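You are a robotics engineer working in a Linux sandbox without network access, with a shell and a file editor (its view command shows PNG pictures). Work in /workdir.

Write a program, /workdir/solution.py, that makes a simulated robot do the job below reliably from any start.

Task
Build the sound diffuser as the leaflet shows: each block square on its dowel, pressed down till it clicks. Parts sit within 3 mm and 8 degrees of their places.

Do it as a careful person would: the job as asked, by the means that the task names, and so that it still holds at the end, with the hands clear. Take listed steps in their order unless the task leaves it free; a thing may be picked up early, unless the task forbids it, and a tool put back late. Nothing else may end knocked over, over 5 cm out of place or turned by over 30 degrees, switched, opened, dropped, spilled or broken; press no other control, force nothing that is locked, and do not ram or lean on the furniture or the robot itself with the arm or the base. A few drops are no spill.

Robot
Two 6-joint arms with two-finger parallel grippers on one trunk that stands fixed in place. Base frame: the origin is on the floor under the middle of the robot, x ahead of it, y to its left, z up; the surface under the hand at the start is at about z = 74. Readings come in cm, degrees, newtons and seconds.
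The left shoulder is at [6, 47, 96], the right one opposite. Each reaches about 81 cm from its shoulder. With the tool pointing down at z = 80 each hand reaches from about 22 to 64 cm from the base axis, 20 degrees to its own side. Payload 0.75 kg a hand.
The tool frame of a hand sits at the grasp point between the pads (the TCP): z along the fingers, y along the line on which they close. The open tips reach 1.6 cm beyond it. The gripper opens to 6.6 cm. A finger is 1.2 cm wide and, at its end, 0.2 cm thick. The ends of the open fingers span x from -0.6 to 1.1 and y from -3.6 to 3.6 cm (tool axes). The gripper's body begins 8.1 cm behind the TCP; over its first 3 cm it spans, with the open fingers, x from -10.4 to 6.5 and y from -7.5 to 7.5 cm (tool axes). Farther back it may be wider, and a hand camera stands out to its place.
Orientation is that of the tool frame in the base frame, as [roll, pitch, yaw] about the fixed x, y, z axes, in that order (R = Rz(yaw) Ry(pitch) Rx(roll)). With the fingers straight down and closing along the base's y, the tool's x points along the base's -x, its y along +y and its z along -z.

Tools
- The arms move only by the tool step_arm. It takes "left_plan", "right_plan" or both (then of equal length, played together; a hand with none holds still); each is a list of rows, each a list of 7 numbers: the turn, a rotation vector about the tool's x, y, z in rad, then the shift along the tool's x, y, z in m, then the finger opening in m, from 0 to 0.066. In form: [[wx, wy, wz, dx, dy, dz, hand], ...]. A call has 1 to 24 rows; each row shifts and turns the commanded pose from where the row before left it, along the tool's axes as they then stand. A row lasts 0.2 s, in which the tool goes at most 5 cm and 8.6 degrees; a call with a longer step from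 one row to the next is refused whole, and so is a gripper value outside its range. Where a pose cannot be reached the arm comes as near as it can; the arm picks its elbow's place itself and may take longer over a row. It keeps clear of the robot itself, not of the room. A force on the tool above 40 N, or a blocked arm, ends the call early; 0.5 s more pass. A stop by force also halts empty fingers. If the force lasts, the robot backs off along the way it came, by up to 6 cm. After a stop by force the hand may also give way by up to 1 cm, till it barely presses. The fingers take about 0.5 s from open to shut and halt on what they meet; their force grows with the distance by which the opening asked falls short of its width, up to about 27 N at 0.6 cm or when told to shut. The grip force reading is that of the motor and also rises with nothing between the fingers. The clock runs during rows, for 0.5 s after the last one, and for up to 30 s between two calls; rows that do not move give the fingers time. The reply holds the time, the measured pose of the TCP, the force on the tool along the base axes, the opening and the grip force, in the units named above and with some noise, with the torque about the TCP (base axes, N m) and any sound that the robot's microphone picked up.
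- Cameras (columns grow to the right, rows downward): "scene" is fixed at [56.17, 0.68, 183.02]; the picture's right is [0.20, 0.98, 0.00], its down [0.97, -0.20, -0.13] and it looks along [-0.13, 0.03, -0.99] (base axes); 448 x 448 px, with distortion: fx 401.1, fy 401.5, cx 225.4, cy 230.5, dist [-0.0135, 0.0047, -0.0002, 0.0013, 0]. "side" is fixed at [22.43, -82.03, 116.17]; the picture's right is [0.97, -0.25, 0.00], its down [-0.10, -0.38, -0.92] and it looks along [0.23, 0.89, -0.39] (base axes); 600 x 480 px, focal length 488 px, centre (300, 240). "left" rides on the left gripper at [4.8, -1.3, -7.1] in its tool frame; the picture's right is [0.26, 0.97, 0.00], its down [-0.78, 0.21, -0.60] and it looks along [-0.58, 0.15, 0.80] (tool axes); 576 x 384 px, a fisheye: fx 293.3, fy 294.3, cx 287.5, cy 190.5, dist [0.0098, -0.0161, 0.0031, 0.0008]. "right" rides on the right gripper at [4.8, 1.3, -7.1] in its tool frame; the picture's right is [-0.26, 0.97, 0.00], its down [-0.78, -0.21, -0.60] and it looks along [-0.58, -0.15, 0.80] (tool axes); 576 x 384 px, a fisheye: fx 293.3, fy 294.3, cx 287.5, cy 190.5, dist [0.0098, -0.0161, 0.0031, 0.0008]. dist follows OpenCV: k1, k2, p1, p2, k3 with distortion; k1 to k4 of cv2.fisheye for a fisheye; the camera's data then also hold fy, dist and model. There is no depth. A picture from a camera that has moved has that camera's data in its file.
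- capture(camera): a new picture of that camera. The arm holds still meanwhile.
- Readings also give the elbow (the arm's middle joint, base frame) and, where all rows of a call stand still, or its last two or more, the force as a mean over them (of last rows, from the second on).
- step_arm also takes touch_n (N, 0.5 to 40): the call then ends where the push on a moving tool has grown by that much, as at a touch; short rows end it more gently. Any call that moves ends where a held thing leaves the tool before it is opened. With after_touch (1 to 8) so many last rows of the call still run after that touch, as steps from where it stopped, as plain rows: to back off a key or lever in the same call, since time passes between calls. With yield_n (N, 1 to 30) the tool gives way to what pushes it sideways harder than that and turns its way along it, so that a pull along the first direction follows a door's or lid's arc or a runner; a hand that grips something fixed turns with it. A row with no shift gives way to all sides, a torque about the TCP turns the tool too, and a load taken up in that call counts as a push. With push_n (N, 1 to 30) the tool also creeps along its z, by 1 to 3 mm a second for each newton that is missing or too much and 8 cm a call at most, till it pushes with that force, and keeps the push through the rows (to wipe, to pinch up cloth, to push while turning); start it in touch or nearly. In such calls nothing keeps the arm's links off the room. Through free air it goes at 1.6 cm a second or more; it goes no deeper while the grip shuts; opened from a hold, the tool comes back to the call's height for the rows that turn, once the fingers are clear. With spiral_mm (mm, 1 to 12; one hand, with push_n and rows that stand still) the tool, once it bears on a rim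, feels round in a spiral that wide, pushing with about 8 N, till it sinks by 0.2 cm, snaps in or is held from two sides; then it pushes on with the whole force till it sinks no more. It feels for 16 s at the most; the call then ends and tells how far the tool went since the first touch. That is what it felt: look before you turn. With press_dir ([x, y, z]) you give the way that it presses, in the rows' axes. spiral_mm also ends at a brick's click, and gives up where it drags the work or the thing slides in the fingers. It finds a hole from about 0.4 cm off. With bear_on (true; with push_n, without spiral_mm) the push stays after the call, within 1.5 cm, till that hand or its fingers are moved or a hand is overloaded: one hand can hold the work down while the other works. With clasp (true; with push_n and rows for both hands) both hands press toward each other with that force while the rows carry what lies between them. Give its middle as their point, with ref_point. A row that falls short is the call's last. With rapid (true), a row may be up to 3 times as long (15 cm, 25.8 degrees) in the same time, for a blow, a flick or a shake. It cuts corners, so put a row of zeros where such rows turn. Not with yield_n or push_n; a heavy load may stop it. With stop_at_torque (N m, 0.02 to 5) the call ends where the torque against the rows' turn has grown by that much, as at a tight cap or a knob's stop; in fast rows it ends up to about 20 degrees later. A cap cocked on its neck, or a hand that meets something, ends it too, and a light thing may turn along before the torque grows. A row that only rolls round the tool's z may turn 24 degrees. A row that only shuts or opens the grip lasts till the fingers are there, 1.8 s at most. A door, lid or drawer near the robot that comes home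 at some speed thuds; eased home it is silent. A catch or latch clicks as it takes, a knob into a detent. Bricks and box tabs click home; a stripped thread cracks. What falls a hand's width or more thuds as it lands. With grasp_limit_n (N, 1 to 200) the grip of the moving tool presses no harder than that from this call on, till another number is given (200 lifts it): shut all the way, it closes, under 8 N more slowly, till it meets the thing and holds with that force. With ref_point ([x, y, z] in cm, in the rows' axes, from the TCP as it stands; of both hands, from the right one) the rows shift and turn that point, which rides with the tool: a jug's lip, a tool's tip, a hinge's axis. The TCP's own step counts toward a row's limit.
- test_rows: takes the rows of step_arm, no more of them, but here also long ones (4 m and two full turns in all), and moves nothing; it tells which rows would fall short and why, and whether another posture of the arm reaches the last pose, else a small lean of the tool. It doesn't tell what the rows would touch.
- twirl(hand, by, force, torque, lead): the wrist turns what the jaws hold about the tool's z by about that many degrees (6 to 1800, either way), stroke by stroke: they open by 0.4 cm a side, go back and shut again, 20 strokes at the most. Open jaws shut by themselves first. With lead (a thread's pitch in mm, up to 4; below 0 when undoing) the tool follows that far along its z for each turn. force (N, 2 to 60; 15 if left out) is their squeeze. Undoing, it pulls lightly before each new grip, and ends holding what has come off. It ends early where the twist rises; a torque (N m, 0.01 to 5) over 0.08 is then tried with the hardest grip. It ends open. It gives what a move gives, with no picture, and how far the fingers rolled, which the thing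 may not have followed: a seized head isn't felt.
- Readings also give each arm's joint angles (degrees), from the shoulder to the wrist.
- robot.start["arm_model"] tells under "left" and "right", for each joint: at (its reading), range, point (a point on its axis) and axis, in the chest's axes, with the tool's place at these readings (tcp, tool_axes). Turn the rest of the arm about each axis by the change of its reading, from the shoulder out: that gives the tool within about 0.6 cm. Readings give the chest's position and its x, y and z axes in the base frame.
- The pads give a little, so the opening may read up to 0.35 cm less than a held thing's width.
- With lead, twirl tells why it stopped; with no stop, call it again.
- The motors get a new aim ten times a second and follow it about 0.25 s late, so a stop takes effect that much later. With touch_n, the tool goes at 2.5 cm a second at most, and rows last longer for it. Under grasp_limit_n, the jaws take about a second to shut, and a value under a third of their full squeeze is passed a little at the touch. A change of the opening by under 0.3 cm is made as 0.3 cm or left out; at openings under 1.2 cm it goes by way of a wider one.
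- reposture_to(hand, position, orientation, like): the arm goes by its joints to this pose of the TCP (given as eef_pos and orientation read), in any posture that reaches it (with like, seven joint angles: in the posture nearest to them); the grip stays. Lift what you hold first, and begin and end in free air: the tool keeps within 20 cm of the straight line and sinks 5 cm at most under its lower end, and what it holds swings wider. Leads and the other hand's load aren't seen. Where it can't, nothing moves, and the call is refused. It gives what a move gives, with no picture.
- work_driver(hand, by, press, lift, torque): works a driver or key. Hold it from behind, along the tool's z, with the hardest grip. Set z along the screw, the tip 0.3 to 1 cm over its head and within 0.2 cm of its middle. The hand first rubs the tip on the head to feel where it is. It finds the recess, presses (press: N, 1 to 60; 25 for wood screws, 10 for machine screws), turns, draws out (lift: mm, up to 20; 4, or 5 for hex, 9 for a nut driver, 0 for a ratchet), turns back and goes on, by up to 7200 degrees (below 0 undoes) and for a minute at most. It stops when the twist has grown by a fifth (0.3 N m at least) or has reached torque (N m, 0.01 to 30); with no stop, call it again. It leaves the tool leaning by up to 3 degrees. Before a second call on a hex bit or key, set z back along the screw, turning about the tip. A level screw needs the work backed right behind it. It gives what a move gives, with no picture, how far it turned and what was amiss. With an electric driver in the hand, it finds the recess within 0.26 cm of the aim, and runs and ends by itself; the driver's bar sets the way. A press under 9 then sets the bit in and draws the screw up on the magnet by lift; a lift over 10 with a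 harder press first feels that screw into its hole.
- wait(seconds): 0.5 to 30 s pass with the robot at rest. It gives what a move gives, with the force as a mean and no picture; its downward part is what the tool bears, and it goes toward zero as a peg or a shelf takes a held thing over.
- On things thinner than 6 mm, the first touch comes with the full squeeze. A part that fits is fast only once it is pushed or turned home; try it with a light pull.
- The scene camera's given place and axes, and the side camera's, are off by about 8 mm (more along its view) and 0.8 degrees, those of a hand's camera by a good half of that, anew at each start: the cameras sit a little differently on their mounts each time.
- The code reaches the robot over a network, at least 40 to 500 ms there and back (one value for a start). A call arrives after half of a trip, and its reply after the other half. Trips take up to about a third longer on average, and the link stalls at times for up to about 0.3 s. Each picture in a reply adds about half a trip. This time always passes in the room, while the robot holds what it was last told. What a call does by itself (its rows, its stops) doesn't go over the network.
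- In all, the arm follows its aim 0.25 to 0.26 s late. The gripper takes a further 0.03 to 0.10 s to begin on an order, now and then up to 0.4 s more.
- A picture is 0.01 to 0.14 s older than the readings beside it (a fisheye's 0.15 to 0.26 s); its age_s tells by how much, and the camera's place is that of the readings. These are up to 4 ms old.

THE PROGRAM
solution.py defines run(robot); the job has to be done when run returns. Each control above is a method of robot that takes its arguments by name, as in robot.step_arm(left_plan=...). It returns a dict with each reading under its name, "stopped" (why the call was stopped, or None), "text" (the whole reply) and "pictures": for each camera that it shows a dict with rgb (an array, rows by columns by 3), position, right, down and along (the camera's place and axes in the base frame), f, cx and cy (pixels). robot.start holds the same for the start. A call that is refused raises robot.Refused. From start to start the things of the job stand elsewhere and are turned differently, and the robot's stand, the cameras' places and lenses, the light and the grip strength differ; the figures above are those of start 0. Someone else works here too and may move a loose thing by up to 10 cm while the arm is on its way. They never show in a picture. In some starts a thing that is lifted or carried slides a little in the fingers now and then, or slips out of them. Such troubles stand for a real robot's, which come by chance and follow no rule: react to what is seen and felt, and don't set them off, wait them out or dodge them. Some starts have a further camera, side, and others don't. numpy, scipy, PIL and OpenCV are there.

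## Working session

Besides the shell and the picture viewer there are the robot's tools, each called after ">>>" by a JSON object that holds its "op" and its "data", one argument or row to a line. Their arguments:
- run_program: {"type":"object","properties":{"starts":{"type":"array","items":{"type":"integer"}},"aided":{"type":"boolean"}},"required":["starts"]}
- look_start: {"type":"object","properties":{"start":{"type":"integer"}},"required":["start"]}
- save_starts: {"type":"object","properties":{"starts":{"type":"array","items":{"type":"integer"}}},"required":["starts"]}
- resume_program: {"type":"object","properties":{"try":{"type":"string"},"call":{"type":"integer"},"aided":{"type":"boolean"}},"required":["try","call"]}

Start 0 reads:
clock: 0.0
left_eef_pos: [37.46, 18.56, 100.58]
left_orientation: [179.5, -0.5, -180.0]
left_contact_force: [-0.3, -0.3, 0.0]
left_ft_torque: [0.02, -0.02, -0.02]
left_opening: 6.6
left_gripper_force: 0.1
left_joint angles: [42.2, 13.6, 0.0, 82.5, -0.1, 84.6, 42.1]
left_elbow: [15.51, 38.39, 123.79]
right_eef_pos: [37.28, -18.89, 98.44]
right_orientation: [-179.5, -0.5, -179.8]
right_contact_force: [-0.9, 0.2, 0.0]
right_ft_torque: [-0.02, 0.01, -0.01]
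right_opening: 6.6
right_gripper_force: 0.1
right_joint angles: [42.0, 13.4, 0.0, 86.9, 0.0, 80.4, 41.8]
right_elbow: [15.5, -38.51, 123.79]
chest position: [-0.0, -0.0, 95.98]
chest axes: [[1.0, 0.0004, 0.0], [-0.0004, 1.0, 0.0], [0.0, 0.0, 1.0]]
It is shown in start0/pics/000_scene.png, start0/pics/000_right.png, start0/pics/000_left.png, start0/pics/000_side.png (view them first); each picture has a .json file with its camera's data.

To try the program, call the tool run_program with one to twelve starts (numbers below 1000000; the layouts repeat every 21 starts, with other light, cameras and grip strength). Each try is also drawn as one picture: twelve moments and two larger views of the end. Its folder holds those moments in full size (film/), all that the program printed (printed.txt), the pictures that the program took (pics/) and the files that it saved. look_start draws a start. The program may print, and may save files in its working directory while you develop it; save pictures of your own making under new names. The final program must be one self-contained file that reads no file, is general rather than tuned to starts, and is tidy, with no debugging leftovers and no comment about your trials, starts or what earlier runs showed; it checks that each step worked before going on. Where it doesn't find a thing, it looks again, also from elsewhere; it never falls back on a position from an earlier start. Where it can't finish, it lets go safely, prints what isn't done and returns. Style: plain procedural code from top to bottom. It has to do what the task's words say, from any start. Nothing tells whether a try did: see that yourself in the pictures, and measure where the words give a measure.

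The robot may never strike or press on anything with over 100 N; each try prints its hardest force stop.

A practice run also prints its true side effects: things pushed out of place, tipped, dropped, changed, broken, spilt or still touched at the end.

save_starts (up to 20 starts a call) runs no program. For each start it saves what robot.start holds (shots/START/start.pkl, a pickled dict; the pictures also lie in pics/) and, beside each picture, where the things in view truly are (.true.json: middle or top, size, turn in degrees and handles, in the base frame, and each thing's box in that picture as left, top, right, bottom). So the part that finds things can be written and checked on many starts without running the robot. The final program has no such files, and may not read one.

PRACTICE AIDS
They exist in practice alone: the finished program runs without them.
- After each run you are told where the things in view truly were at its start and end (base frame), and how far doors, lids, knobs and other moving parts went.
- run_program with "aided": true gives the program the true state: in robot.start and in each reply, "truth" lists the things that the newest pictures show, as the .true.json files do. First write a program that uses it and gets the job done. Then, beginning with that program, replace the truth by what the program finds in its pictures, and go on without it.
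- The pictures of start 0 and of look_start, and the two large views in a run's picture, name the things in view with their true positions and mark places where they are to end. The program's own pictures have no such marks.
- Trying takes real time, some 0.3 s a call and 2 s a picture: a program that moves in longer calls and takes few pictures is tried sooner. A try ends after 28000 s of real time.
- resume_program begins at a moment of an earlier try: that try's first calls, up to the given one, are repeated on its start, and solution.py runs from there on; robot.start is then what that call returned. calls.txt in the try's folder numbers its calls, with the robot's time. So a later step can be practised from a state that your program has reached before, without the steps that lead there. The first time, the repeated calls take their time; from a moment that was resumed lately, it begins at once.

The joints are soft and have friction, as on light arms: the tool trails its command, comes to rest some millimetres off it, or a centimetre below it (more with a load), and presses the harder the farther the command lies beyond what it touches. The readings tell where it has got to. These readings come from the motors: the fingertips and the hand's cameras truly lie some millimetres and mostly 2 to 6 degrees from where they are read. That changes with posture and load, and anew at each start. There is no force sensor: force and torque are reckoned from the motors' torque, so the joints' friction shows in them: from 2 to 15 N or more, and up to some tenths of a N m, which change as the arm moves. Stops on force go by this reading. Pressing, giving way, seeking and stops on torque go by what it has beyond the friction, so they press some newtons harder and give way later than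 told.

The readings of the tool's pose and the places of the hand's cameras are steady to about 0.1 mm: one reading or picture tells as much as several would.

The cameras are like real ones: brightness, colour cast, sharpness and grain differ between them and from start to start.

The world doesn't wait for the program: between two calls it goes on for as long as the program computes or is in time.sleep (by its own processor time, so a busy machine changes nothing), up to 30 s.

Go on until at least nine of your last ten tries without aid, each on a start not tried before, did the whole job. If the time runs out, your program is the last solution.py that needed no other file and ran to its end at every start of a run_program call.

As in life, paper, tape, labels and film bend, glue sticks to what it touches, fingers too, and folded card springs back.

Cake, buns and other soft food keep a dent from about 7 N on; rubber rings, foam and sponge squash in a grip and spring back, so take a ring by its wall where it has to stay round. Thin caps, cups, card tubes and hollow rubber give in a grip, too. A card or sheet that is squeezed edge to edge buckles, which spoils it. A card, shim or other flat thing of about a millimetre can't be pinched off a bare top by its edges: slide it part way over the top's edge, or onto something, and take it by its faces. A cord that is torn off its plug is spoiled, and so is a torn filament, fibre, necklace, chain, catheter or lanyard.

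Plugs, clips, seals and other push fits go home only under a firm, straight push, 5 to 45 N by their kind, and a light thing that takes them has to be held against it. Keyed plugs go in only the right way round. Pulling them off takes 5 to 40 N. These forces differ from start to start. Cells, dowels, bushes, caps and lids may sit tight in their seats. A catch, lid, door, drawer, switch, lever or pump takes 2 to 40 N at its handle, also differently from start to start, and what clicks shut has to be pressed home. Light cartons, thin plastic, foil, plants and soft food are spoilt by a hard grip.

```bash
cd /workdir; ls -laR . | head -50; for f in start0/pics/*.json; do echo $f; cat $f; echo; done; nproc; free -g; python3 -V; pip list 2>/dev/null
```

```text
.:
total 16
drwxr-xr-x  4 agent agent 4096 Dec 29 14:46 .
drwxr-xr-x 22 root  root  4096 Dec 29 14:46 ..
drwxr-xr-x  2 agent agent 4096 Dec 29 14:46 pics
drwxr-xr-x  3 agent agent 4096 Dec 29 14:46 start0

./pics:
total 8
drwxr-xr-x 2 agent agent 4096 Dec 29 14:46 .
drwxr-xr-x 4 agent agent 4096 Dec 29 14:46 ..

./start0:
total 12
drwxr-xr-x 3 agent agent 4096 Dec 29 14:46 .
drwxr-xr-x 4 agent agent 4096 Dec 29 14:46 ..
drwxr-xr-x 2 agent agent 4096 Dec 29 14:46 pics

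./start0/pics:
total 1420
drwxr-xr-x 2 agent agent   4096 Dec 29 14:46 .
drwxr-xr-x 3 agent agent   4096 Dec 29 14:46 ..
-rw-r--r-- 1 agent agent    271 Jan  1  1970 000_left.json
-rw-r--r-- 1 agent agent 360858 Jan  1  1970 000_left.png
-rw-r--r-- 1 agent agent    273 Jan  1  1970 000_right.json
-rw-r--r-- 1 agent agent 311453 Jan  1  1970 000_right.png
-rw-r--r-- 1 agent agent    270 Jan  1  1970 000_scene.json
-rw-r--r-- 1 agent agent 294317 Jan  1  1970 000_scene.png
-rw-r--r-- 1 agent agent    196 Jan  1  1970 000_side.json
-rw-r--r-- 1 agent agent 452912 Jan  1  1970 000_side.png
start0/pics/000_left.json
{"position": [32.75, 17.2, 107.62], "right": [-0.2556, 0.9668, 0.0114], "down": [0.7803, 0.1993, 0.5928], "along": [0.5708, 0.1604, -0.8053], "f": 293.3, "cx": 287.5, "cy": 190.5, "fy": 294.3, "dist": [0.0098, -0.0161, 0.0031, 0.0008], "model": "fisheye", "age_s": 0.201}
start0/pics/000_right.json
{"position": [32.54, -17.56, 105.47], "right": [0.2543, 0.9671, -0.0101], "down": [0.7807, -0.199, 0.5924], "along": [0.5708, -0.1586, -0.8056], "f": 293.3, "cx": 287.5, "cy": 190.5, "fy": 294.3, "dist": [0.0098, -0.0161, 0.0031, 0.0008], "model": "fisheye", "age_s": 0.24}
start0/pics/000_scene.json
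{"position": [56.17, 0.68, 183.02], "right": [0.2015, 0.9795, 0.0], "down": [0.9712, -0.1998, -0.13], "along": [-0.1273, 0.0262, -0.9915], "f": 401.1, "cx": 225.4, "cy": 230.5, "fy": 401.5, "dist": [-0.0135, 0.0047, -0.0002, 0.0013, 0], "model": "radial", "age_s": 0.03}
start0/pics/000_side.json
{"position": [22.43, -82.03, 116.17], "right": [0.9678, -0.2517, 0.0], "down": [-0.0975, -0.3751, -0.9219], "along": [0.232, 0.8922, -0.3875], "f": 488.0, "cx": 300.0, "cy": 240.0, "age_s": 0.028}
2
               total        used        free      shared  buff/cache   available
Mem:               3           0           3           0           0           3
Swap:              0           0           0
Python 3.13.15
```

View /workdir/start0/pics/000_scene.png

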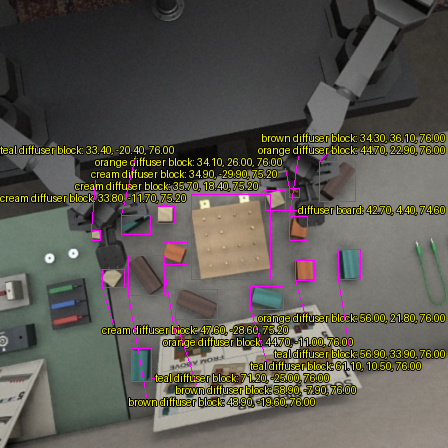

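View /workdir/start0/pics/000_right.png

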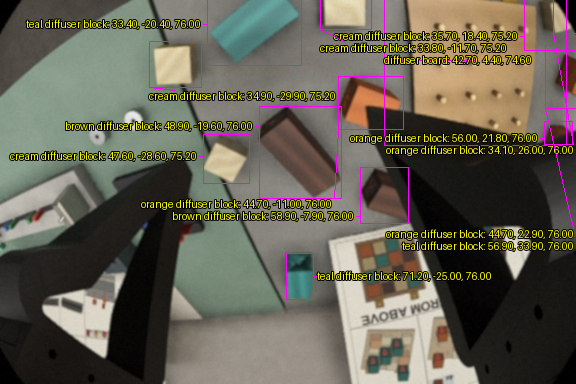

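View /workdir/start0/pics/000_left.png

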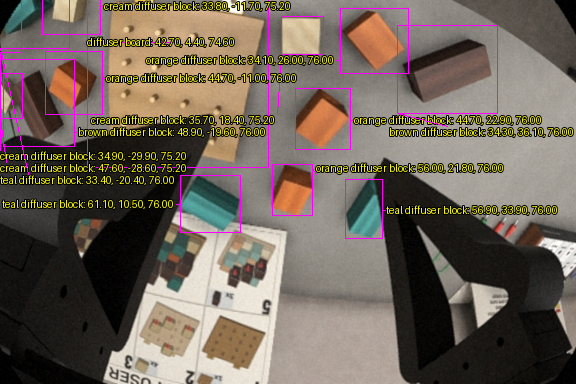

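View /workdir/start0/pics/000_side.png

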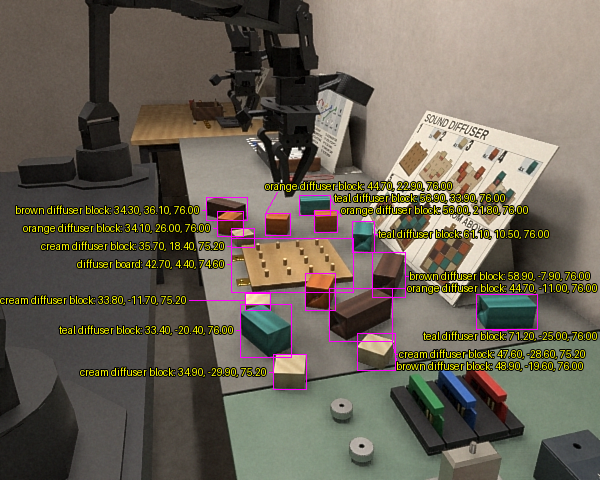

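>>> {"op": "save_starts", "data": {
  "starts": [0,1,2,3,4,5,6,7,8,9,10,11,12,13,14,15,16,17,18,19]
}}

```text
shots/0: start.pkl, pics/000_scene.true.json, pics/000_right.true.json, pics/000_left.true.json, pics/000_side.true.json
shots/1: start.pkl, pics/000_scene.true.json, pics/000_right.true.json, pics/000_left.true.json, pics/000_side.true.json
shots/2: start.pkl, pics/000_scene.true.json, pics/000_right.true.json, pics/000_left.true.json, pics/000_side.true.json
shots/3: start.pkl, pics/000_scene.true.json, pics/000_right.true.json, pics/000_left.true.json, pics/000_side.true.json
shots/4: start.pkl, pics/000_scene.true.json, pics/000_right.true.json, pics/000_left.true.json, pics/000_side.true.json
shots/5: start.pkl, pics/000_scene.true.json, pics/000_right.true.json, pics/000_left.true.json, pics/000_side.true.json
shots/6: start.pkl, pics/000_scene.true.json, pics/000_right.true.json, pics/000_left.true.json, pics/000_side.true.json
shots/7: start.pkl, pics/000_scene.true.json, pics/000_right.true.json, pics/000_left.true.json, pics/000_side.true.json
shots/8: start.pkl, pics/000_scene.true.json, pics/000_right.true.json, pics/000_left.true.json, pics/000_side.true.json
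shots/9: start.pkl, pics/000_scene.true.json, pics/000_right.true.json, pics/000_left.true.json, pics/000_side.true.json
shots/10: start.pkl, pics/000_scene.true.json, pics/000_right.true.json, pics/000_left.true.json, pics/000_side.true.json
shots/11: start.pkl, pics/000_scene.true.json, pics/000_right.true.json, pics/000_left.true.json, pics/000_side.true.json
shots/12: start.pkl, pics/000_scene.true.json, pics/000_right.true.json, pics/000_left.true.json, pics/000_side.true.json
shots/13: start.pkl, pics/000_scene.true.json, pics/000_right.true.json, pics/000_left.true.json, pics/000_side.true.json
shots/14: start.pkl, pics/000_scene.true.json, pics/000_right.true.json, pics/000_left.true.json, pics/000_side.true.json
shots/15: start.pkl, pics/000_scene.true.json, pics/000_right.true.json, pics/000_left.true.json, pics/000_side.true.json
shots/16: start.pkl, pics/000_scene.true.json, pics/000_right.true.json, pics/000_left.true.json, pics/000_side.true.json
shots/17: start.pkl, pics/000_scene.true.json, pics/000_right.true.json, pics/000_left.true.json, pics/000_side.true.json
shots/18: start.pkl, pics/000_scene.true.json, pics/000_right.true.json, pics/000_left.true.json, pics/000_side.true.json
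shots/19: start.pkl, pics/000_scene.true.json, pics/000_right.true.json, pics/000_left.true.json, pics/000_side.true.json
```

```bash
cd /workdir; ls -R shots | head -40; python3 -c "
import numpy, scipy, cv2, PIL; print(numpy.__version__, scipy.__version__, cv2.__version__, PIL.__version__)"; cat shots/0/pics/*scene*.true.json; which gcc g++ cc; python3 -c "import matplotlib"; python3 -c "import mujoco"; python3 -c "import torch"; python3 -c "import sklearn"
```

```text
shots:
0
1
10
11
12
13
14
15
16
17
18
19
2
3
4
5
6
7
8
9

shots/0:
pics
start.pkl

shots/0/pics:
000_left.json
000_left.png
000_left.true.json
000_right.json
000_right.png
000_right.true.json
000_scene.json
000_scene.png
000_scene.true.json
000_side.json
000_side.png
000_side.true.json

2.3.5 1.16.1 4.12.0 12.3.0
{"time_s": 0.0, "things": [{"name": "diffuser board", "centre": [42.7, 4.4, 74.6], "size": [19.0, 21.4, 1.2], "yaw": 87.0, "tilt": 0, "foot_top_z": [74.0, 75.2], "box": [191, 194, 270, 279]}, {"name": "cream diffuser block", "centre": [35.7, 18.4, 75.2], "size": [4.0, 4.0, 2.5], "yaw": -78.0, "tilt": 0, "foot_top_z": [74.0, 76.5], "box": [265, 190, 285, 210]}, {"name": "cream diffuser block", "centre": [33.8, -11.7, 75.2], "size": [4.0, 4.0, 2.5], "yaw": -101.0, "tilt": 0, "foot_top_z": [74.0, 76.5], "box": [157, 206, 174, 223]}, {"name": "cream diffuser block", "centre": [34.9, -29.9, 75.2], "size": [4.0, 4.0, 2.5], "yaw": 162.0, "tilt": 0, "foot_top_z": [74.0, 76.5], "box": [91, 230, 100, 240]}, {"name": "cream diffuser block", "centre": [47.6, -28.6, 75.2], "size": [4.0, 4.0, 2.5], "yaw": 134.0, "tilt": 0, "foot_top_z": [74.0, 76.5], "box": [102, 269, 124, 287]}, {"name": "orange diffuser block", "centre": [34.1, 26.0, 76.0], "size": [4.0, 4.0, 5.0], "yaw": -125.0, "tilt": 90, "foot_top_z":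 [74.0, 78.0], "box": [289, 188, 299, 197]}, {"name": "orange diffuser block", "centre": [56.0, 21.8, 76.0], "size": [4.0, 4.0, 5.0], "yaw": 171.0, "tilt": 90, "foot_top_z": [74.0, 78.0], "box": [295, 260, 314, 280]}, {"name": "orange diffuser block", "centre": [44.7, 22.9, 76.0], "size": [4.0, 4.0, 5.0], "yaw": -23.0, "tilt": 90, "foot_top_z": [74.0, 78.0], "box": [289, 216, 307, 240]}, {"name": "orange diffuser block", "centre": [44.7, -11.0, 76.0], "size": [4.0, 4.0, 5.0], "yaw": 59.0, "tilt": 90, "foot_top_z": [74.0, 78.0], "box": [163, 242, 187, 264]}, {"name": "teal diffuser block", "centre": [56.9, 33.9, 76.0], "size": [4.0, 4.0, 7.5], "yaw": -8.0, "tilt": 90, "foot_top_z": [74.0, 78.0], "box": [338, 249, 360, 279]}, {"name": "teal diffuser block", "centre": [33.4, -20.4, 76.0], "size": [4.0, 4.0, 7.5], "yaw": -67.0, "tilt": 90, "foot_top_z": [74.0, 78.0], "box": [121, 215, 150, 234]}, {"name": "teal diffuser block", "centre": [61.1, 10.5, 76.0], "size": [4.0, 4.0, 7.5], "yaw": 64.0, "tilt": 90, "foot_top_z": [74.0, 78.0], "box": [250, 286, 283, 309]}, {"name": "teal diffuser block", "centre": [71.2, -25.0, 76.0], "size": [4.0, 4.0, 7.5], "yaw": -12.0, "tilt": 90, "foot_top_z": [74.0, 78.0], "box": [131, 348, 151, 381]}, {"name": "brown diffuser block", "centre": [58.9, -7.9, 76.0], "size": [4.0, 4.0, 10.0], "yaw": 55.0, "tilt": 90, "foot_top_z": [74.0, 78.0], "box": [175, 289, 217, 319]}, {"name": "brown diffuser block", "centre": [34.3, 36.1, 76.0], "size": [4.0, 4.0, 10.0], "yaw": 130.0, "tilt": 90, "foot_top_z": [74.0, 78.0], "box": [319, 161, 355, 201]}, {"name": "brown diffuser block", "centre": [48.9, -19.6, 76.0], "size": [4.0, 4.0, 10.0], "yaw": 24.0, "tilt": 90, "foot_top_z": [74.0, 78.0], "box": [128, 255, 164, 295]}]}which: no gcc in (/usr/local/sbin:/usr/local/bin:/usr/sbin:/usr/bin:/sbin:/bin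)
which: no g++ in (/usr/local/sbin:/usr/local/bin:/usr/sbin:/usr/bin:/sbin:/bin)
which: no cc in (/usr/local/sbin:/usr/local/bin:/usr/sbin:/usr/bin:/sbin:/bin)
Traceback (most recent call last):
  File "<string>", line 1, in <module>
    import matplotlib
ModuleNotFoundError: No module named 'matplotlib'
Traceback (most recent call last):
  File "<string>", line 1, in <module>
    import torch
ModuleNotFoundError: No module named 'torch'
Traceback (most recent call last):
  File "<string>", line 1, in <module>
    import sklearn
ModuleNotFoundError: No module named 'sklearn'
```

```bash
cd /workdir; mkdir -p v; cat > mont.py <<'E'
import cv2, numpy as np, sys
def mont(files, cols, scale=1.0, out='v/m.png', crop=None):
    ims=[]
    for f in files:
        im=cv2.imread(f) if isinstance(f,str) else f
        if crop: im=im[crop[1]:crop[3],crop[0]:crop[2]]
        ims.append(cv2.resize(im,None,fx=scale,fy=scale,interpolation=cv2.INTER_CUBIC))
    h=max(i.shape[0] for i in ims); w=max(i.shape[1] for i in ims)
    rows=(len(ims)+cols-1)//cols
    M=np.zeros((rows*h,cols*w,3),np.uint8)
    for k,i in enumerate(ims):
        M[k//cols*h:k//cols*h+i.shape[0],k%cols*w:k%cols*w+i.shape[1]]=i
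    cv2.imwrite(out,M)
E
python3 -c "
from mont import *
mont(['shots/%d/pics/000_scene.png'%i for i in range(12)],4,1.0,'v/a.png')
mont(['shots/0/pics/000_side.png'],1,2.5,'v/b.png')
import pickle
s=pickle.load(open('shots/0/start.pkl','rb'))
for k,v in s.items():
    if k=='pictures':
        for c,p in v.items(): print(c,{a:(b if a!='rgb' else b.shape) for a,b in p.items()})
    else: print(k,v)
"
```

```text
stopped None
text clock: 0.0
left_eef_pos: [37.46, 18.56, 100.58]
left_orientation: [179.5, -0.5, -180.0]
left_contact_force: [-0.3, -0.3, 0.0]
left_ft_torque: [0.02, -0.02, -0.02]
left_opening: 6.6
left_gripper_force: 0.1
left_joint angles: [42.2, 13.6, 0.0, 82.5, -0.1, 84.6, 42.1]
left_elbow: [15.51, 38.39, 123.79]
right_eef_pos: [37.28, -18.89, 98.44]
right_orientation: [-179.5, -0.5, -179.8]
right_contact_force: [-0.9, 0.2, 0.0]
right_ft_torque: [-0.02, 0.01, -0.01]
right_opening: 6.6
right_gripper_force: 0.1
right_joint angles: [42.0, 13.4, 0.0, 86.9, 0.0, 80.4, 41.8]
right_elbow: [15.5, -38.51, 123.79]
chest position: [-0.0, -0.0, 95.98]
chest axes: [[1.0, 0.0004, 0.0], [-0.0004, 1.0, 0.0], [0.0, 0.0, 1.0]]
clock 0.0
left_eef_pos [37.46, 18.56, 100.58]
left_orientation [179.5, -0.5, -180.0]
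left_contact_force [-0.3, -0.3, 0.0]
left_ft_torque [0.02, -0.02, -0.02]
left_opening 6.6
left_gripper_force 0.1
left_joint angles [42.2, 13.6, 0.0, 82.5, -0.1, 84.6, 42.1]
left_elbow [15.51, 38.39, 123.79]
right_eef_pos [37.28, -18.89, 98.44]
right_orientation [-179.5, -0.5, -179.8]
right_contact_force [-0.9, 0.2, 0.0]
right_ft_torque [-0.02, 0.01, -0.01]
right_opening 6.6
right_gripper_force 0.1
right_joint angles [42.0, 13.4, 0.0, 86.9, 0.0, 80.4, 41.8]
right_elbow [15.5, -38.51, 123.79]
chest position [-0.0, -0.0, 95.98]
chest axes [[1.0, 0.0004, 0.0], [-0.0004, 1.0, 0.0], [0.0, 0.0, 1.0]]
scene {'position': array([ 56.17,   0.68, 183.02]), 'right': array([0.2015, 0.9795, 0.    ]), 'down': array([ 0.9712, -0.1998, -0.13  ]), 'along': array([-0.1273,  0.0262, -0.9915]), 'f': 401.1, 'cx': 225.4, 'cy': 230.5, 'fy': 401.5, 'dist': array([-0.0135,  0.0047, -0.0002,  0.0013,  0.    ]), 'model': 'radial', 'age_s': 0.03, 'rgb': (448, 448, 3)}
right {'position': array([ 32.54, -17.56, 105.47]), 'right': array([ 0.2543,  0.9671, -0.0101]), 'down': array([ 0.7807, -0.199 ,  0.5924]), 'along': array([ 0.5708, -0.1586, -0.8056]), 'f': 293.3, 'cx': 287.5, 'cy': 190.5, 'fy': 294.3, 'dist': array([ 0.0098, -0.0161,  0.0031,  0.0008]), 'model': 'fisheye', 'age_s': 0.24, 'rgb': (384, 576, 3)}
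left {'position': array([ 32.75,  17.2 , 107.62]), 'right': array([-0.2556,  0.9668,  0.0114]), 'down': array([0.7803, 0.1993, 0.5928]), 'along': array([ 0.5708,  0.1604, -0.8053]), 'f': 293.3, 'cx': 287.5, 'cy': 190.5, 'fy': 294.3, 'dist': array([ 0.0098, -0.0161,  0.0031,  0.0008]), 'model': 'fisheye', 'age_s': 0.201, 'rgb': (384, 576, 3)}
side {'position': array([ 22.43, -82.03, 116.17]), 'right': array([ 0.9678, -0.2517,  0.    ]), 'down': array([-0.0975, -0.3751, -0.9219]), 'along': array([ 0.232 ,  0.8922, -0.3875]), 'f': 488.0, 'cx': 300.0, 'cy': 240.0, 'age_s': 0.028, 'rgb': (480, 600, 3)}
arm_model {'left': {'at': [42.15, 13.62, 0.0, 82.51, -0.05, 84.61, 42.13], 'range': [[-175.0, 175.0], [-104.0, 70.0], [0.0, 0.0], [2.0, 178.0], [-175.0, 175.0], [-105.0, 126.0], [-175.0, 175.0]], 'point': [[6.0, 47.0, -4.8], [6.0, 47.0, 0.0], [6.0, 47.0, 0.0], [15.53, 38.38, 27.75], [30.27, 25.03, 25.62], [37.64, 18.36, 24.55], [37.55, 18.45, 14.08]], 'axis': [[0.0, 0.0, -1.0], [0.6711, 0.7413, 0.0], [0.0, 0.0, 0.0], [0.6711, 0.7413, 0.0], [-0.7371, 0.6673, 0.1067], [0.6712, 0.7413, 0.0009], [0.0089, -0.0093, 0.9999]], 'slides': [False, False, False, False, False, False, False], 'tcp': [37.47, 18.54, 4.58], 'tool_axes': [[-1.0, -0.0003, 0.0081], [-0.0002, 1.0, 0.0093], [-0.0081, 0.0093, -0.9999]]}, 'right': {'at': [41.95, 13.44, 0.0, 86.89, -0.03, 80.4, 41.78], 'range': [[-175.0, 175.0], [-104.0, 70.0], [0.0, 0.0], [2.0, 178.0], [-175.0, 175.0], [-105.0, 126.0], [-175.0, 175.0]], 'point': [[6.0, -47.0, -4.81], [6.0, -47.0, 0.0], [6.0, -47.0, 0.0], [15.49, -38.47, 27.79], [30.13, -25.31, 24.21], [37.44, -18.74, 22.41], [37.35, -18.83, 11.94]], 'axis': [[0.0, 0.0, 1.0], [-0.6685, 0.7437, 0.0], [0.0, 0.0, 0.0], [-0.6685, 0.7437, 0.0], [0.7316, 0.6577, -0.1794], [-0.6686, 0.7436, -0.0005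], [-0.0091, -0.0089, -0.9999]], 'slides': [False, False, False, False, False, False, False], 'tcp': [37.27, -18.91, 2.44], 'tool_axes': [[-1.0, -0.0023, 0.0084], [-0.0023, 1.0, -0.0089], [-0.0083, -0.0089, -0.9999]]}}
```

View /workdir/v/a.png

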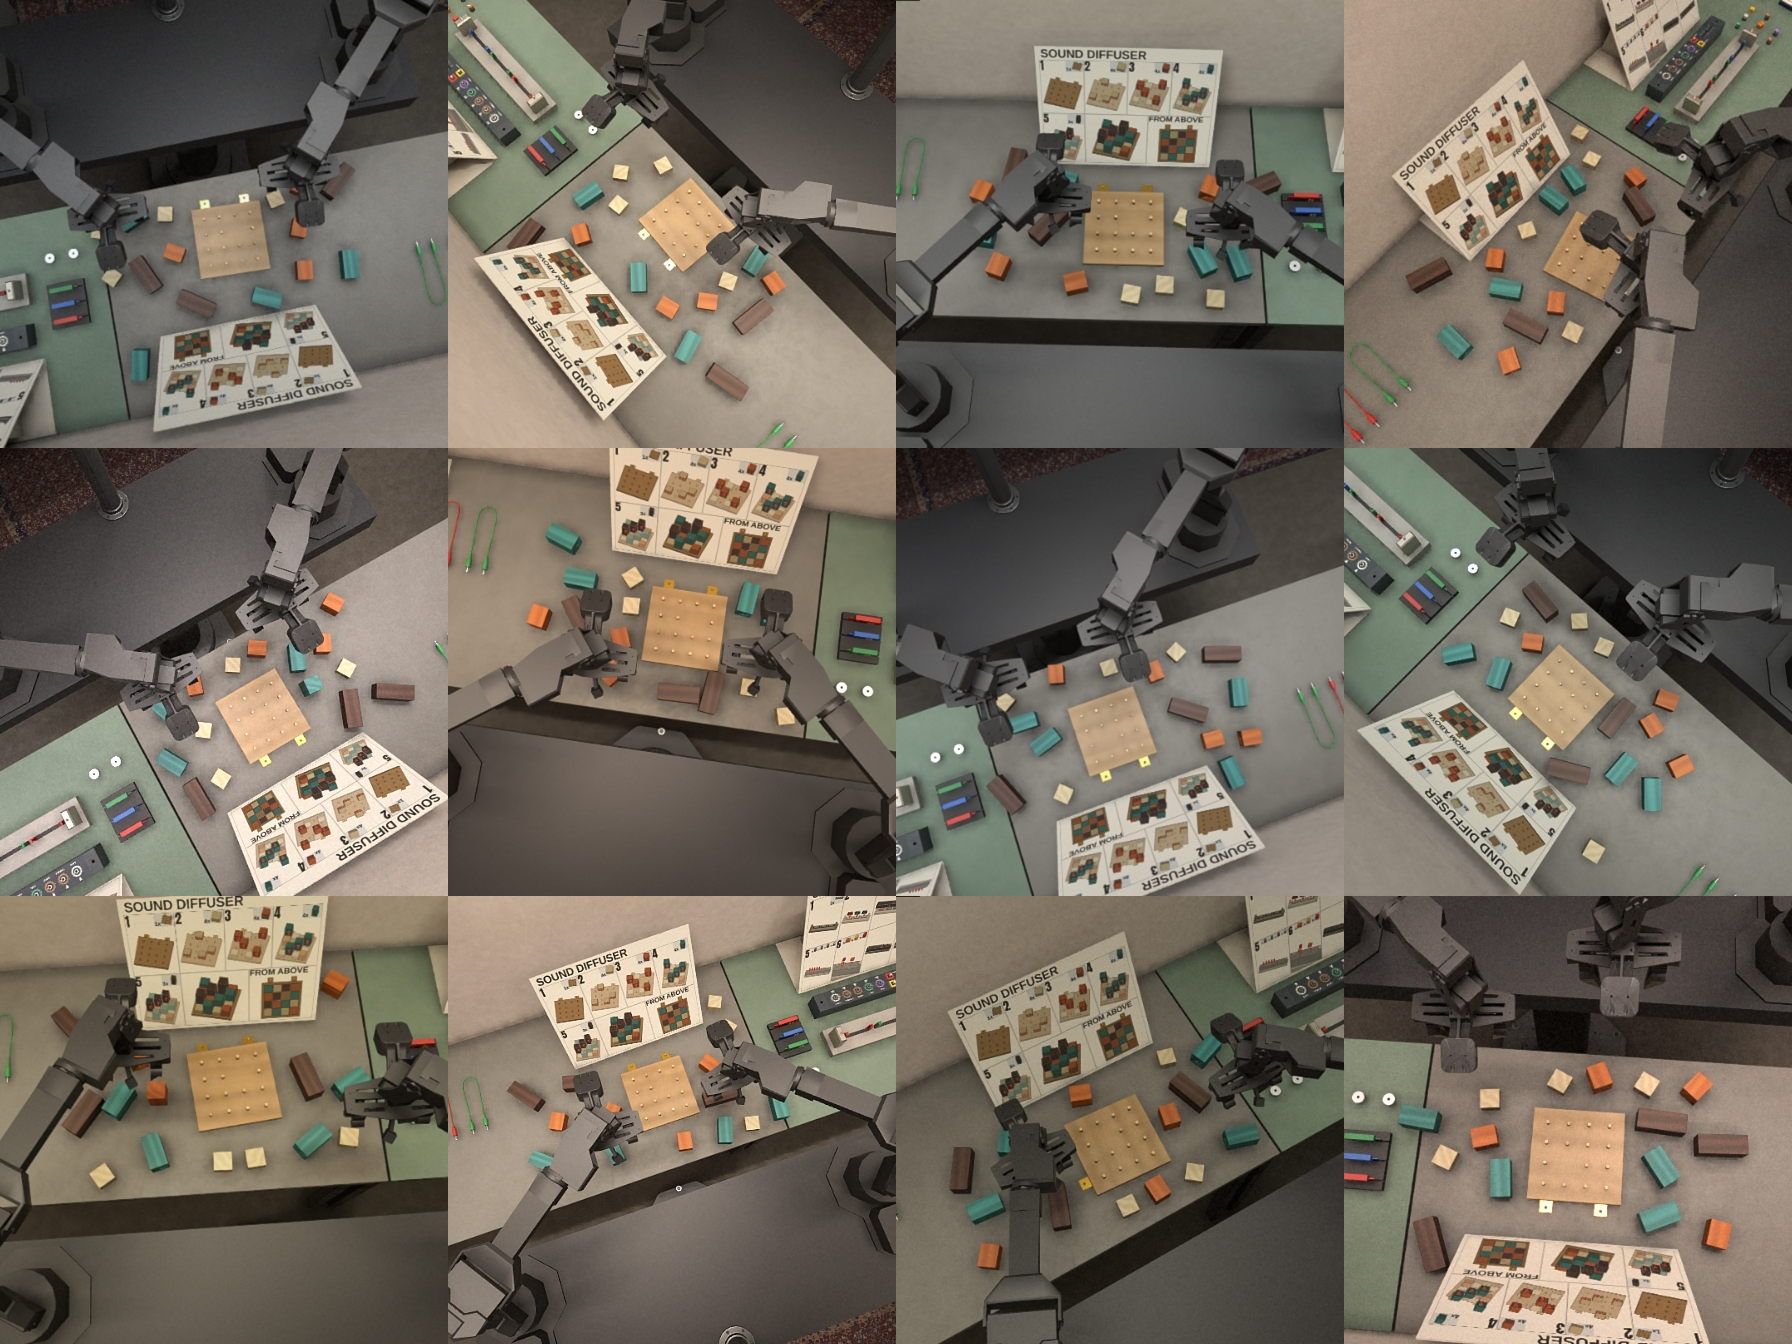

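View /workdir/v/b.png

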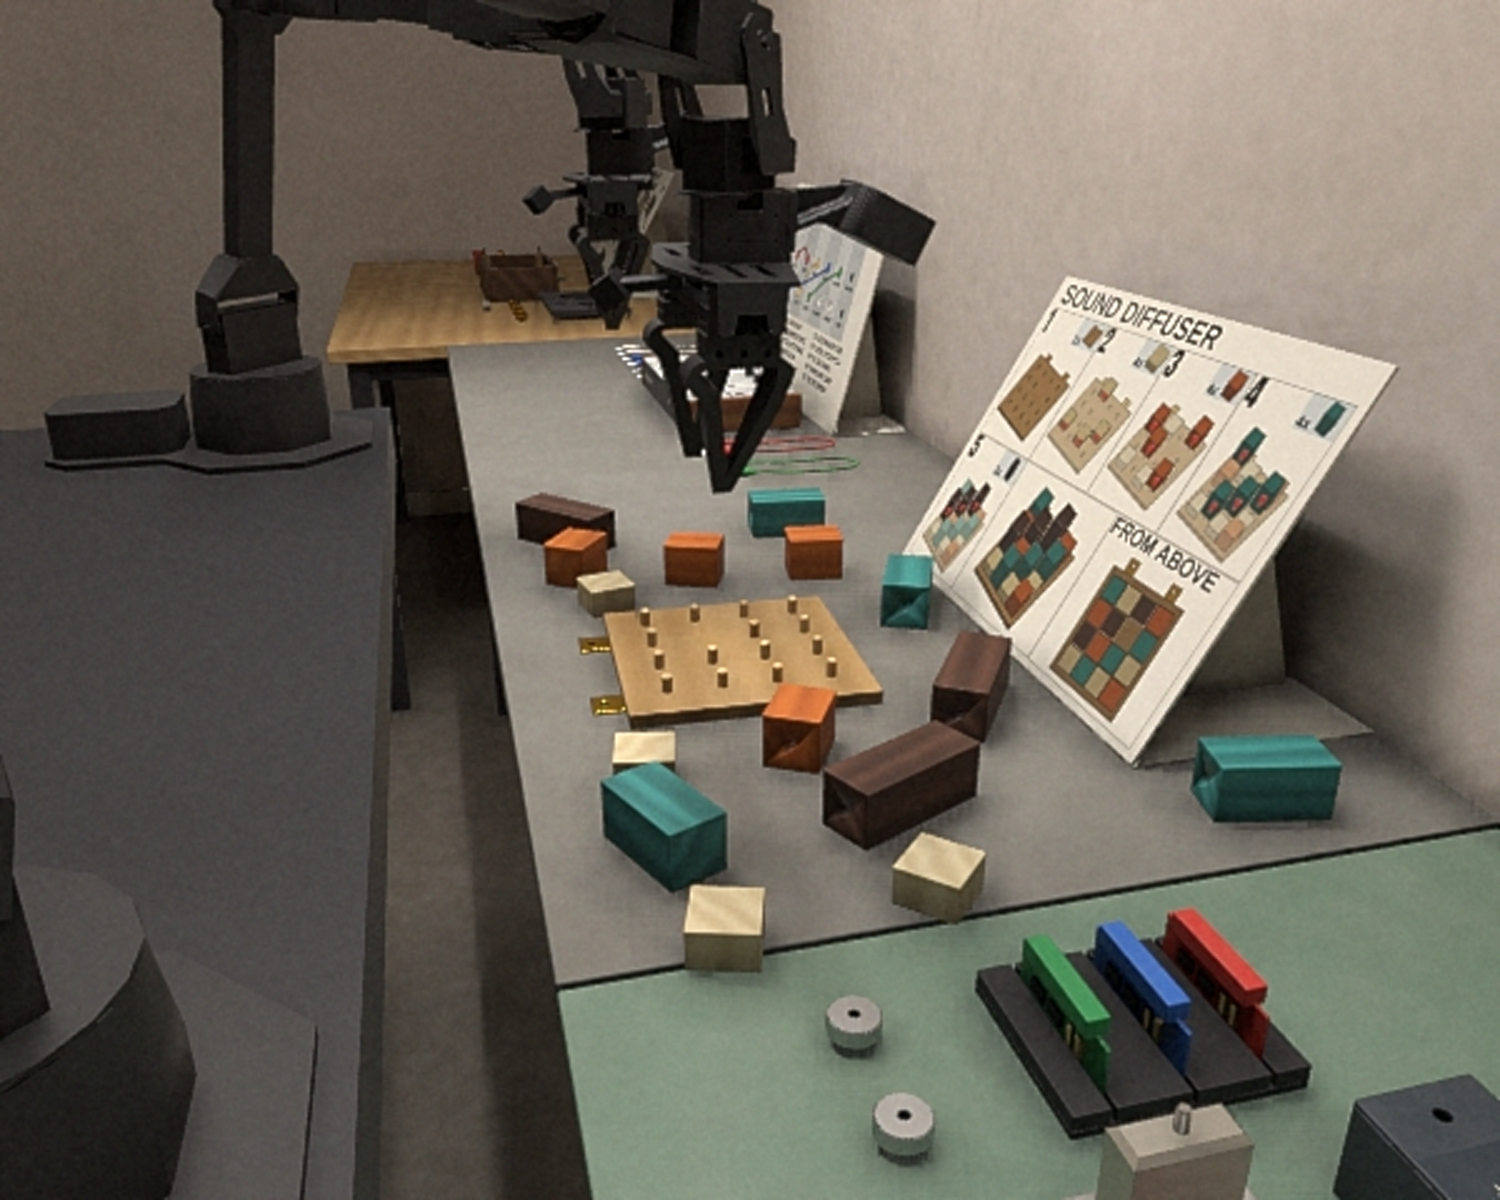

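```bash
cd /workdir; python3 -c "
from mont import *
import json,pickle
mont(['shots/%d/pics/000_scene.png'%i for i in range(12,20)],4,1.0,'v/a.png')
mont(['shots/%d/pics/000_scene.png'%i for i in (2,5,8,9)],2,2.2,'v/b.png')
for i in range(20):
    s=pickle.load(open('shots/%d/start.pkl'%i,'rb'))
    T={}
    for c in s['pictures']:
        for t in json.load(open('shots/%d/pics/000_%s.true.json'%(i,c)))['things']:
            T[(t['name'],tuple(t['centre']))]=t
    print('start',i,list(s['pictures']),s['left_eef_pos'],s['right_eef_pos'],s['chest position'],s['pictures']['scene']['position'], len(T))
    for k,t in sorted(T.items()):
        print('   ',t['name'][:8],t['centre'],t['size'],t['yaw'],t['tilt'],{a:b for a,b in t.items() if a not in('name','centre','size','yaw','tilt','box','foot_top_z')}) if i<4 or 'board' in t['name'] else None
"
```

```text
start 0 ['scene', 'right', 'left', 'side'] [37.46, 18.56, 100.58] [37.28, -18.89, 98.44] [-0.0, -0.0, 95.98] [ 56.17   0.68 183.02] 16
    brown di [34.3, 36.1, 76.0] [4.0, 4.0, 10.0] 130.0 90 {}
    brown di [48.9, -19.6, 76.0] [4.0, 4.0, 10.0] 24.0 90 {}
    brown di [58.9, -7.9, 76.0] [4.0, 4.0, 10.0] 55.0 90 {}
    cream di [33.8, -11.7, 75.2] [4.0, 4.0, 2.5] -101.0 0 {}
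    cream di [34.9, -29.9, 75.2] [4.0, 4.0, 2.5] 162.0 0 {}
    cream di [35.7, 18.4, 75.2] [4.0, 4.0, 2.5] -78.0 0 {}
    cream di [47.6, -28.6, 75.2] [4.0, 4.0, 2.5] 134.0 0 {}
    diffuser [42.7, 4.4, 74.6] [19.0, 21.4, 1.2] 87.0 0 {}
    orange d [34.1, 26.0, 76.0] [4.0, 4.0, 5.0] -125.0 90 {}
    orange d [44.7, -11.0, 76.0] [4.0, 4.0, 5.0] 59.0 90 {}
    orange d [44.7, 22.9, 76.0] [4.0, 4.0, 5.0] -23.0 90 {}
    orange d [56.0, 21.8, 76.0] [4.0, 4.0, 5.0] 171.0 90 {}
    teal dif [33.4, -20.4, 76.0] [4.0, 4.0, 7.5] -67.0 90 {}
    teal dif [56.9, 33.9, 76.0] [4.0, 4.0, 7.5] -8.0 90 {}
    teal dif [61.1, 10.5, 76.0] [4.0, 4.0, 7.5] 64.0 90 {}
    teal dif [71.2, -25.0, 76.0] [4.0, 4.0, 7.5] -12.0 90 {}
start 1 ['scene', 'right', 'left', 'side'] [33.93, 9.98, 99.73] [34.72, -23.32, 105.84] [0.01, 0.02, 96.01] [ 58.83  14.81 186.15] 16
    brown di [42.6, 25.5, 76.0] [4.0, 4.0, 10.0] -4.0 90 {}
    brown di [58.4, 32.4, 76.0] [4.0, 4.0, 10.0] 103.0 90 {}
    brown di [72.9, -30.2, 76.0] [4.0, 4.0, 10.0] 12.0 90 {}
    cream di [31.9, -20.8, 75.2] [4.0, 4.0, 2.5] -13.0 0 {}
    cream di [40.9, 14.7, 75.2] [4.0, 4.0, 2.5] 27.0 0 {}
    cream di [42.0, -27.2, 75.2] [4.0, 4.0, 2.5] 39.0 0 {}
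    cream di [48.6, -20.5, 75.2] [4.0, 4.0, 2.5] -81.0 0 {}
    diffuser [39.4, -4.1, 74.6] [19.0, 21.4, 1.2] -92.0 0 {}
    orange d [32.7, 23.0, 76.0] [4.0, 4.0, 5.0] -100.0 90 {}
    orange d [48.6, 14.9, 76.0] [4.0, 4.0, 5.0] 129.0 90 {}
    orange d [57.1, 9.2, 76.0] [4.0, 4.0, 5.0] -73.0 90 {}
    orange d [61.4, -20.7, 76.0] [4.0, 4.0, 5.0] 66.0 90 {}
    teal dif [31.9, 15.8, 76.0] [4.0, 4.0, 7.5] 14.0 90 {}
    teal dif [53.0, -28.1, 76.0] [4.0, 4.0, 7.5] -6.0 90 {}
    teal dif [57.6, -1.6, 76.0] [4.0, 4.0, 7.5] 50.0 90 {}
    teal dif [59.8, 19.8, 76.0] [4.0, 4.0, 7.5] 20.0 90 {}
start 2 ['scene', 'right', 'left', 'side'] [36.32, 20.78, 105.12] [33.46, -11.57, 102.34] [-0.01, -0.02, 96.0] [ -8.55   7.   206.67] 16
    brown di [48.1, 25.0, 76.0] [4.0, 4.0, 10.0] -39.0 90 {}
    brown di [59.2, -25.7, 76.0] [4.0, 4.0, 10.0] 106.0 90 {}
    brown di [62.8, 34.4, 76.0] [4.0, 4.0, 10.0] 172.0 90 {}
    cream di [30.7, -14.0, 75.2] [4.0, 4.0, 2.5] 176.0 0 {}
    cream di [31.3, 5.2, 75.2] [4.0, 4.0, 2.5] -10.0 0 {}
    cream di [33.7, -2.5, 75.2] [4.0, 4.0, 2.5] -3.0 0 {}
    cream di [50.6, -7.4, 75.2] [4.0, 4.0, 2.5] 155.0 0 {}
    diffuser [49.5, 7.0, 74.6] [19.0, 21.4, 1.2] -90.0 0 {}
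    orange d [33.5, 17.8, 76.0] [4.0, 4.0, 5.0] 105.0 90 {}
    orange d [37.1, 35.8, 76.0] [4.0, 4.0, 5.0] 161.0 90 {}
    orange d [56.0, 41.8, 76.0] [4.0, 4.0, 5.0] -21.0 90 {}
    orange d [58.7, -13.8, 76.0] [4.0, 4.0, 5.0] -21.0 90 {}
    teal dif [39.4, -19.6, 76.0] [4.0, 4.0, 7.5] 18.0 90 {}
    teal dif [40.1, -11.3, 76.0] [4.0, 4.0, 7.5] -155.0 90 {}
    teal dif [44.7, 41.4, 76.0] [4.0, 4.0, 7.5] 83.0 90 {}
    teal dif [59.9, 22.7, 76.0] [4.0, 4.0, 7.5] 73.0 90 {}
start 3 ['scene', 'right', 'left', 'side'] [27.52, 9.29, 107.0] [26.37, -12.01, 108.16] [0.02, -0.01, 96.01] [ 24.    30.94 174.17] 16
    brown di [40.1, -21.4, 76.0] [4.0, 4.0, 10.0] 156.0 90 {}
    brown di [43.1, 22.0, 76.0] [4.0, 4.0, 10.0] 12.0 90 {}
    brown di [70.3, 27.2, 76.0] [4.0, 4.0, 10.0] 69.0 90 {}
    cream di [33.5, 16.1, 75.2] [4.0, 4.0, 2.5] 12.0 0 {}
    cream di [59.1, -25.6, 75.2] [4.0, 4.0, 2.5] -171.0 0 {}
    cream di [59.1, 2.7, 75.2] [4.0, 4.0, 2.5] 149.0 0 {}
    cream di [67.4, -30.8, 75.2] [4.0, 4.0, 2.5] 98.0 0 {}
    diffuser [40.4, -2.8, 74.6] [19.0, 21.4, 1.2] 100.0 0 {}
    orange d [40.8, 13.1, 76.0] [4.0, 4.0, 5.0] 122.0 90 {}
    orange d [40.9, 30.3, 76.0] [4.0, 4.0, 5.0] -31.0 90 {}
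    orange d [45.6, -27.8, 76.0] [4.0, 4.0, 5.0] 165.0 90 {}
    orange d [59.9, 14.0, 76.0] [4.0, 4.0, 5.0] -57.0 90 {}
    teal dif [52.7, 18.1, 76.0] [4.0, 4.0, 7.5] -151.0 90 {}
    teal dif [53.7, 35.0, 76.0] [4.0, 4.0, 7.5] -4.0 90 {}
    teal dif [58.9, -16.9, 76.0] [4.0, 4.0, 7.5] 158.0 90 {}
    teal dif [59.2, -8.5, 76.0] [4.0, 4.0, 7.5] 178.0 90 {}
start 4 ['scene', 'right', 'left', 'side'] [31.61, 15.96, 104.49] [34.04, -9.62, 101.16] [0.01, -0.0, 95.99] [ 47.87  -4.19 177.88] 16
    diffuser [49.5, 7.0, 74.6] [19.0, 21.4, 1.2] -90.0 0 {}
start 5 ['scene', 'right', 'left', 'side'] [33.17, 12.32, 99.04] [37.93, -17.61, 99.14] [-0.01, -0.0, 95.99] [ 23.71  -2.01 180.11] 16
    diffuser [49.5, -3.0, 74.6] [19.0, 21.4, 1.2] -90.0 0 {}
start 6 ['scene', 'right', 'left', 'side'] [32.07, 15.12, 103.19] [33.84, -10.42, 102.9] [0.01, -0.01, 96.0] [ 53.11   7.96 180.23] 16
    diffuser [49.5, 7.0, 74.6] [19.0, 21.4, 1.2] -90.0 0 {}
start 7 ['scene', 'right', 'left', 'side'] [31.73, 15.78, 107.81] [32.95, -12.84, 105.82] [-0.01, -0.01, 96.01] [ 56.56  17.12 178.31] 16
    diffuser [49.5, 7.0, 74.6] [19.0, 21.4, 1.2] -90.0 0 {}
start 8 ['scene', 'right', 'left', 'side'] [43.83, 25.5, 100.25] [31.85, -15.56, 102.52] [-0.01, -0.0, 96.0] [ 10.5   11.2  180.33] 16
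    diffuser [51.2, 6.9, 74.6] [19.0, 21.4, 1.2] -84.0 0 {}
start 9 ['scene', 'right', 'left', 'side'] [33.24, 12.3, 105.27] [37.56, -18.33, 98.64] [-0.01, -0.01, 95.99] [ 17.02   2.43 182.47] 16
    diffuser [49.5, -3.0, 74.6] [19.0, 21.4, 1.2] -90.0 0 {}
start 10 ['scene', 'right', 'left', 'side'] [40.08, 31.59, 97.91] [34.24, -8.85, 102.43] [-0.01, 0.02, 95.98] [  4.34  33.58 206.42] 16
    diffuser [46.5, 13.2, 74.6] [19.0, 21.4, 1.2] -3.0 0 {}
start 11 ['scene', 'right', 'left', 'side'] [26.84, 11.04, 108.05] [33.36, -11.86, 98.82] [-0.0, 0.02, 95.99] [ 66.51   6.94 175.15] 16
    diffuser [49.5, 7.0, 74.6] [19.0, 21.4, 1.2] -90.0 0 {}
start 12 ['scene', 'right', 'left', 'side'] [34.16, 9.37, 99.77] [35.32, -22.42, 103.94] [0.01, 0.01, 96.0] [  5.85 -10.78 179.21] 16
    diffuser [49.5, -3.0, 74.6] [19.0, 21.4, 1.2] -90.0 0 {}
start 13 ['scene', 'right', 'left', 'side'] [35.01, 5.31, 99.96] [35.33, -22.38, 99.18] [-0.01, -0.0, 96.0] [ 66.8  -82.24 180.32] 16
    diffuser [49.5, -3.0, 74.6] [19.0, 21.4, 1.2] -90.0 0 {}
start 14 ['scene', 'right', 'left', 'side'] [34.08, 9.34, 99.96] [36.51, -20.39, 102.74] [-0.01, 0.0, 96.01] [ 40.52  10.38 185.35] 16
    diffuser [46.1, -3.6, 74.6] [19.0, 21.4, 1.2] -99.0 0 {}
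start 15 ['scene', 'right', 'left', 'side'] [37.0, 19.54, 100.26] [33.37, -11.81, 101.08] [0.0, 0.01, 96.01] [ 16.1  -67.95 135.89] 16
    diffuser [46.9, 6.3, 74.6] [19.0, 21.4, 1.2] -79.0 0 {}
start 16 ['scene', 'right', 'left', 'side'] [34.83, 6.35, 97.85] [35.32, -22.37, 97.67] [0.01, -0.01, 96.01] [ 45.38 -13.98 211.33] 16
    diffuser [44.5, 2.0, 74.6] [19.0, 21.4, 1.2] -90.0 0 {}
start 17 ['scene', 'right', 'left', 'side'] [33.94, 10.12, 100.97] [32.52, -13.93, 100.59] [-0.01, -0.0, 96.0] [ 61.78   3.5  210.18] 16
    diffuser [49.5, 2.0, 74.6] [19.0, 21.4, 1.2] -90.0 0 {}
start 18 ['scene', 'right', 'left', 'side'] [31.99, 15.21, 102.46] [34.38, -8.47, 102.25] [-0.0, -0.01, 95.98] [ 61.79  18.32 176.17] 16
    diffuser [49.5, 12.0, 74.6] [19.0, 21.4, 1.2] -90.0 0 {}
start 19 ['scene', 'right', 'left', 'side'] [45.85, 33.87, 101.32] [28.96, -1.52, 104.29] [0.02, 0.01, 96.01] [  3.52  22.23 175.38] 16
    diffuser [49.5, 12.0, 74.6] [19.0, 21.4, 1.2] -90.0 0 {}
```

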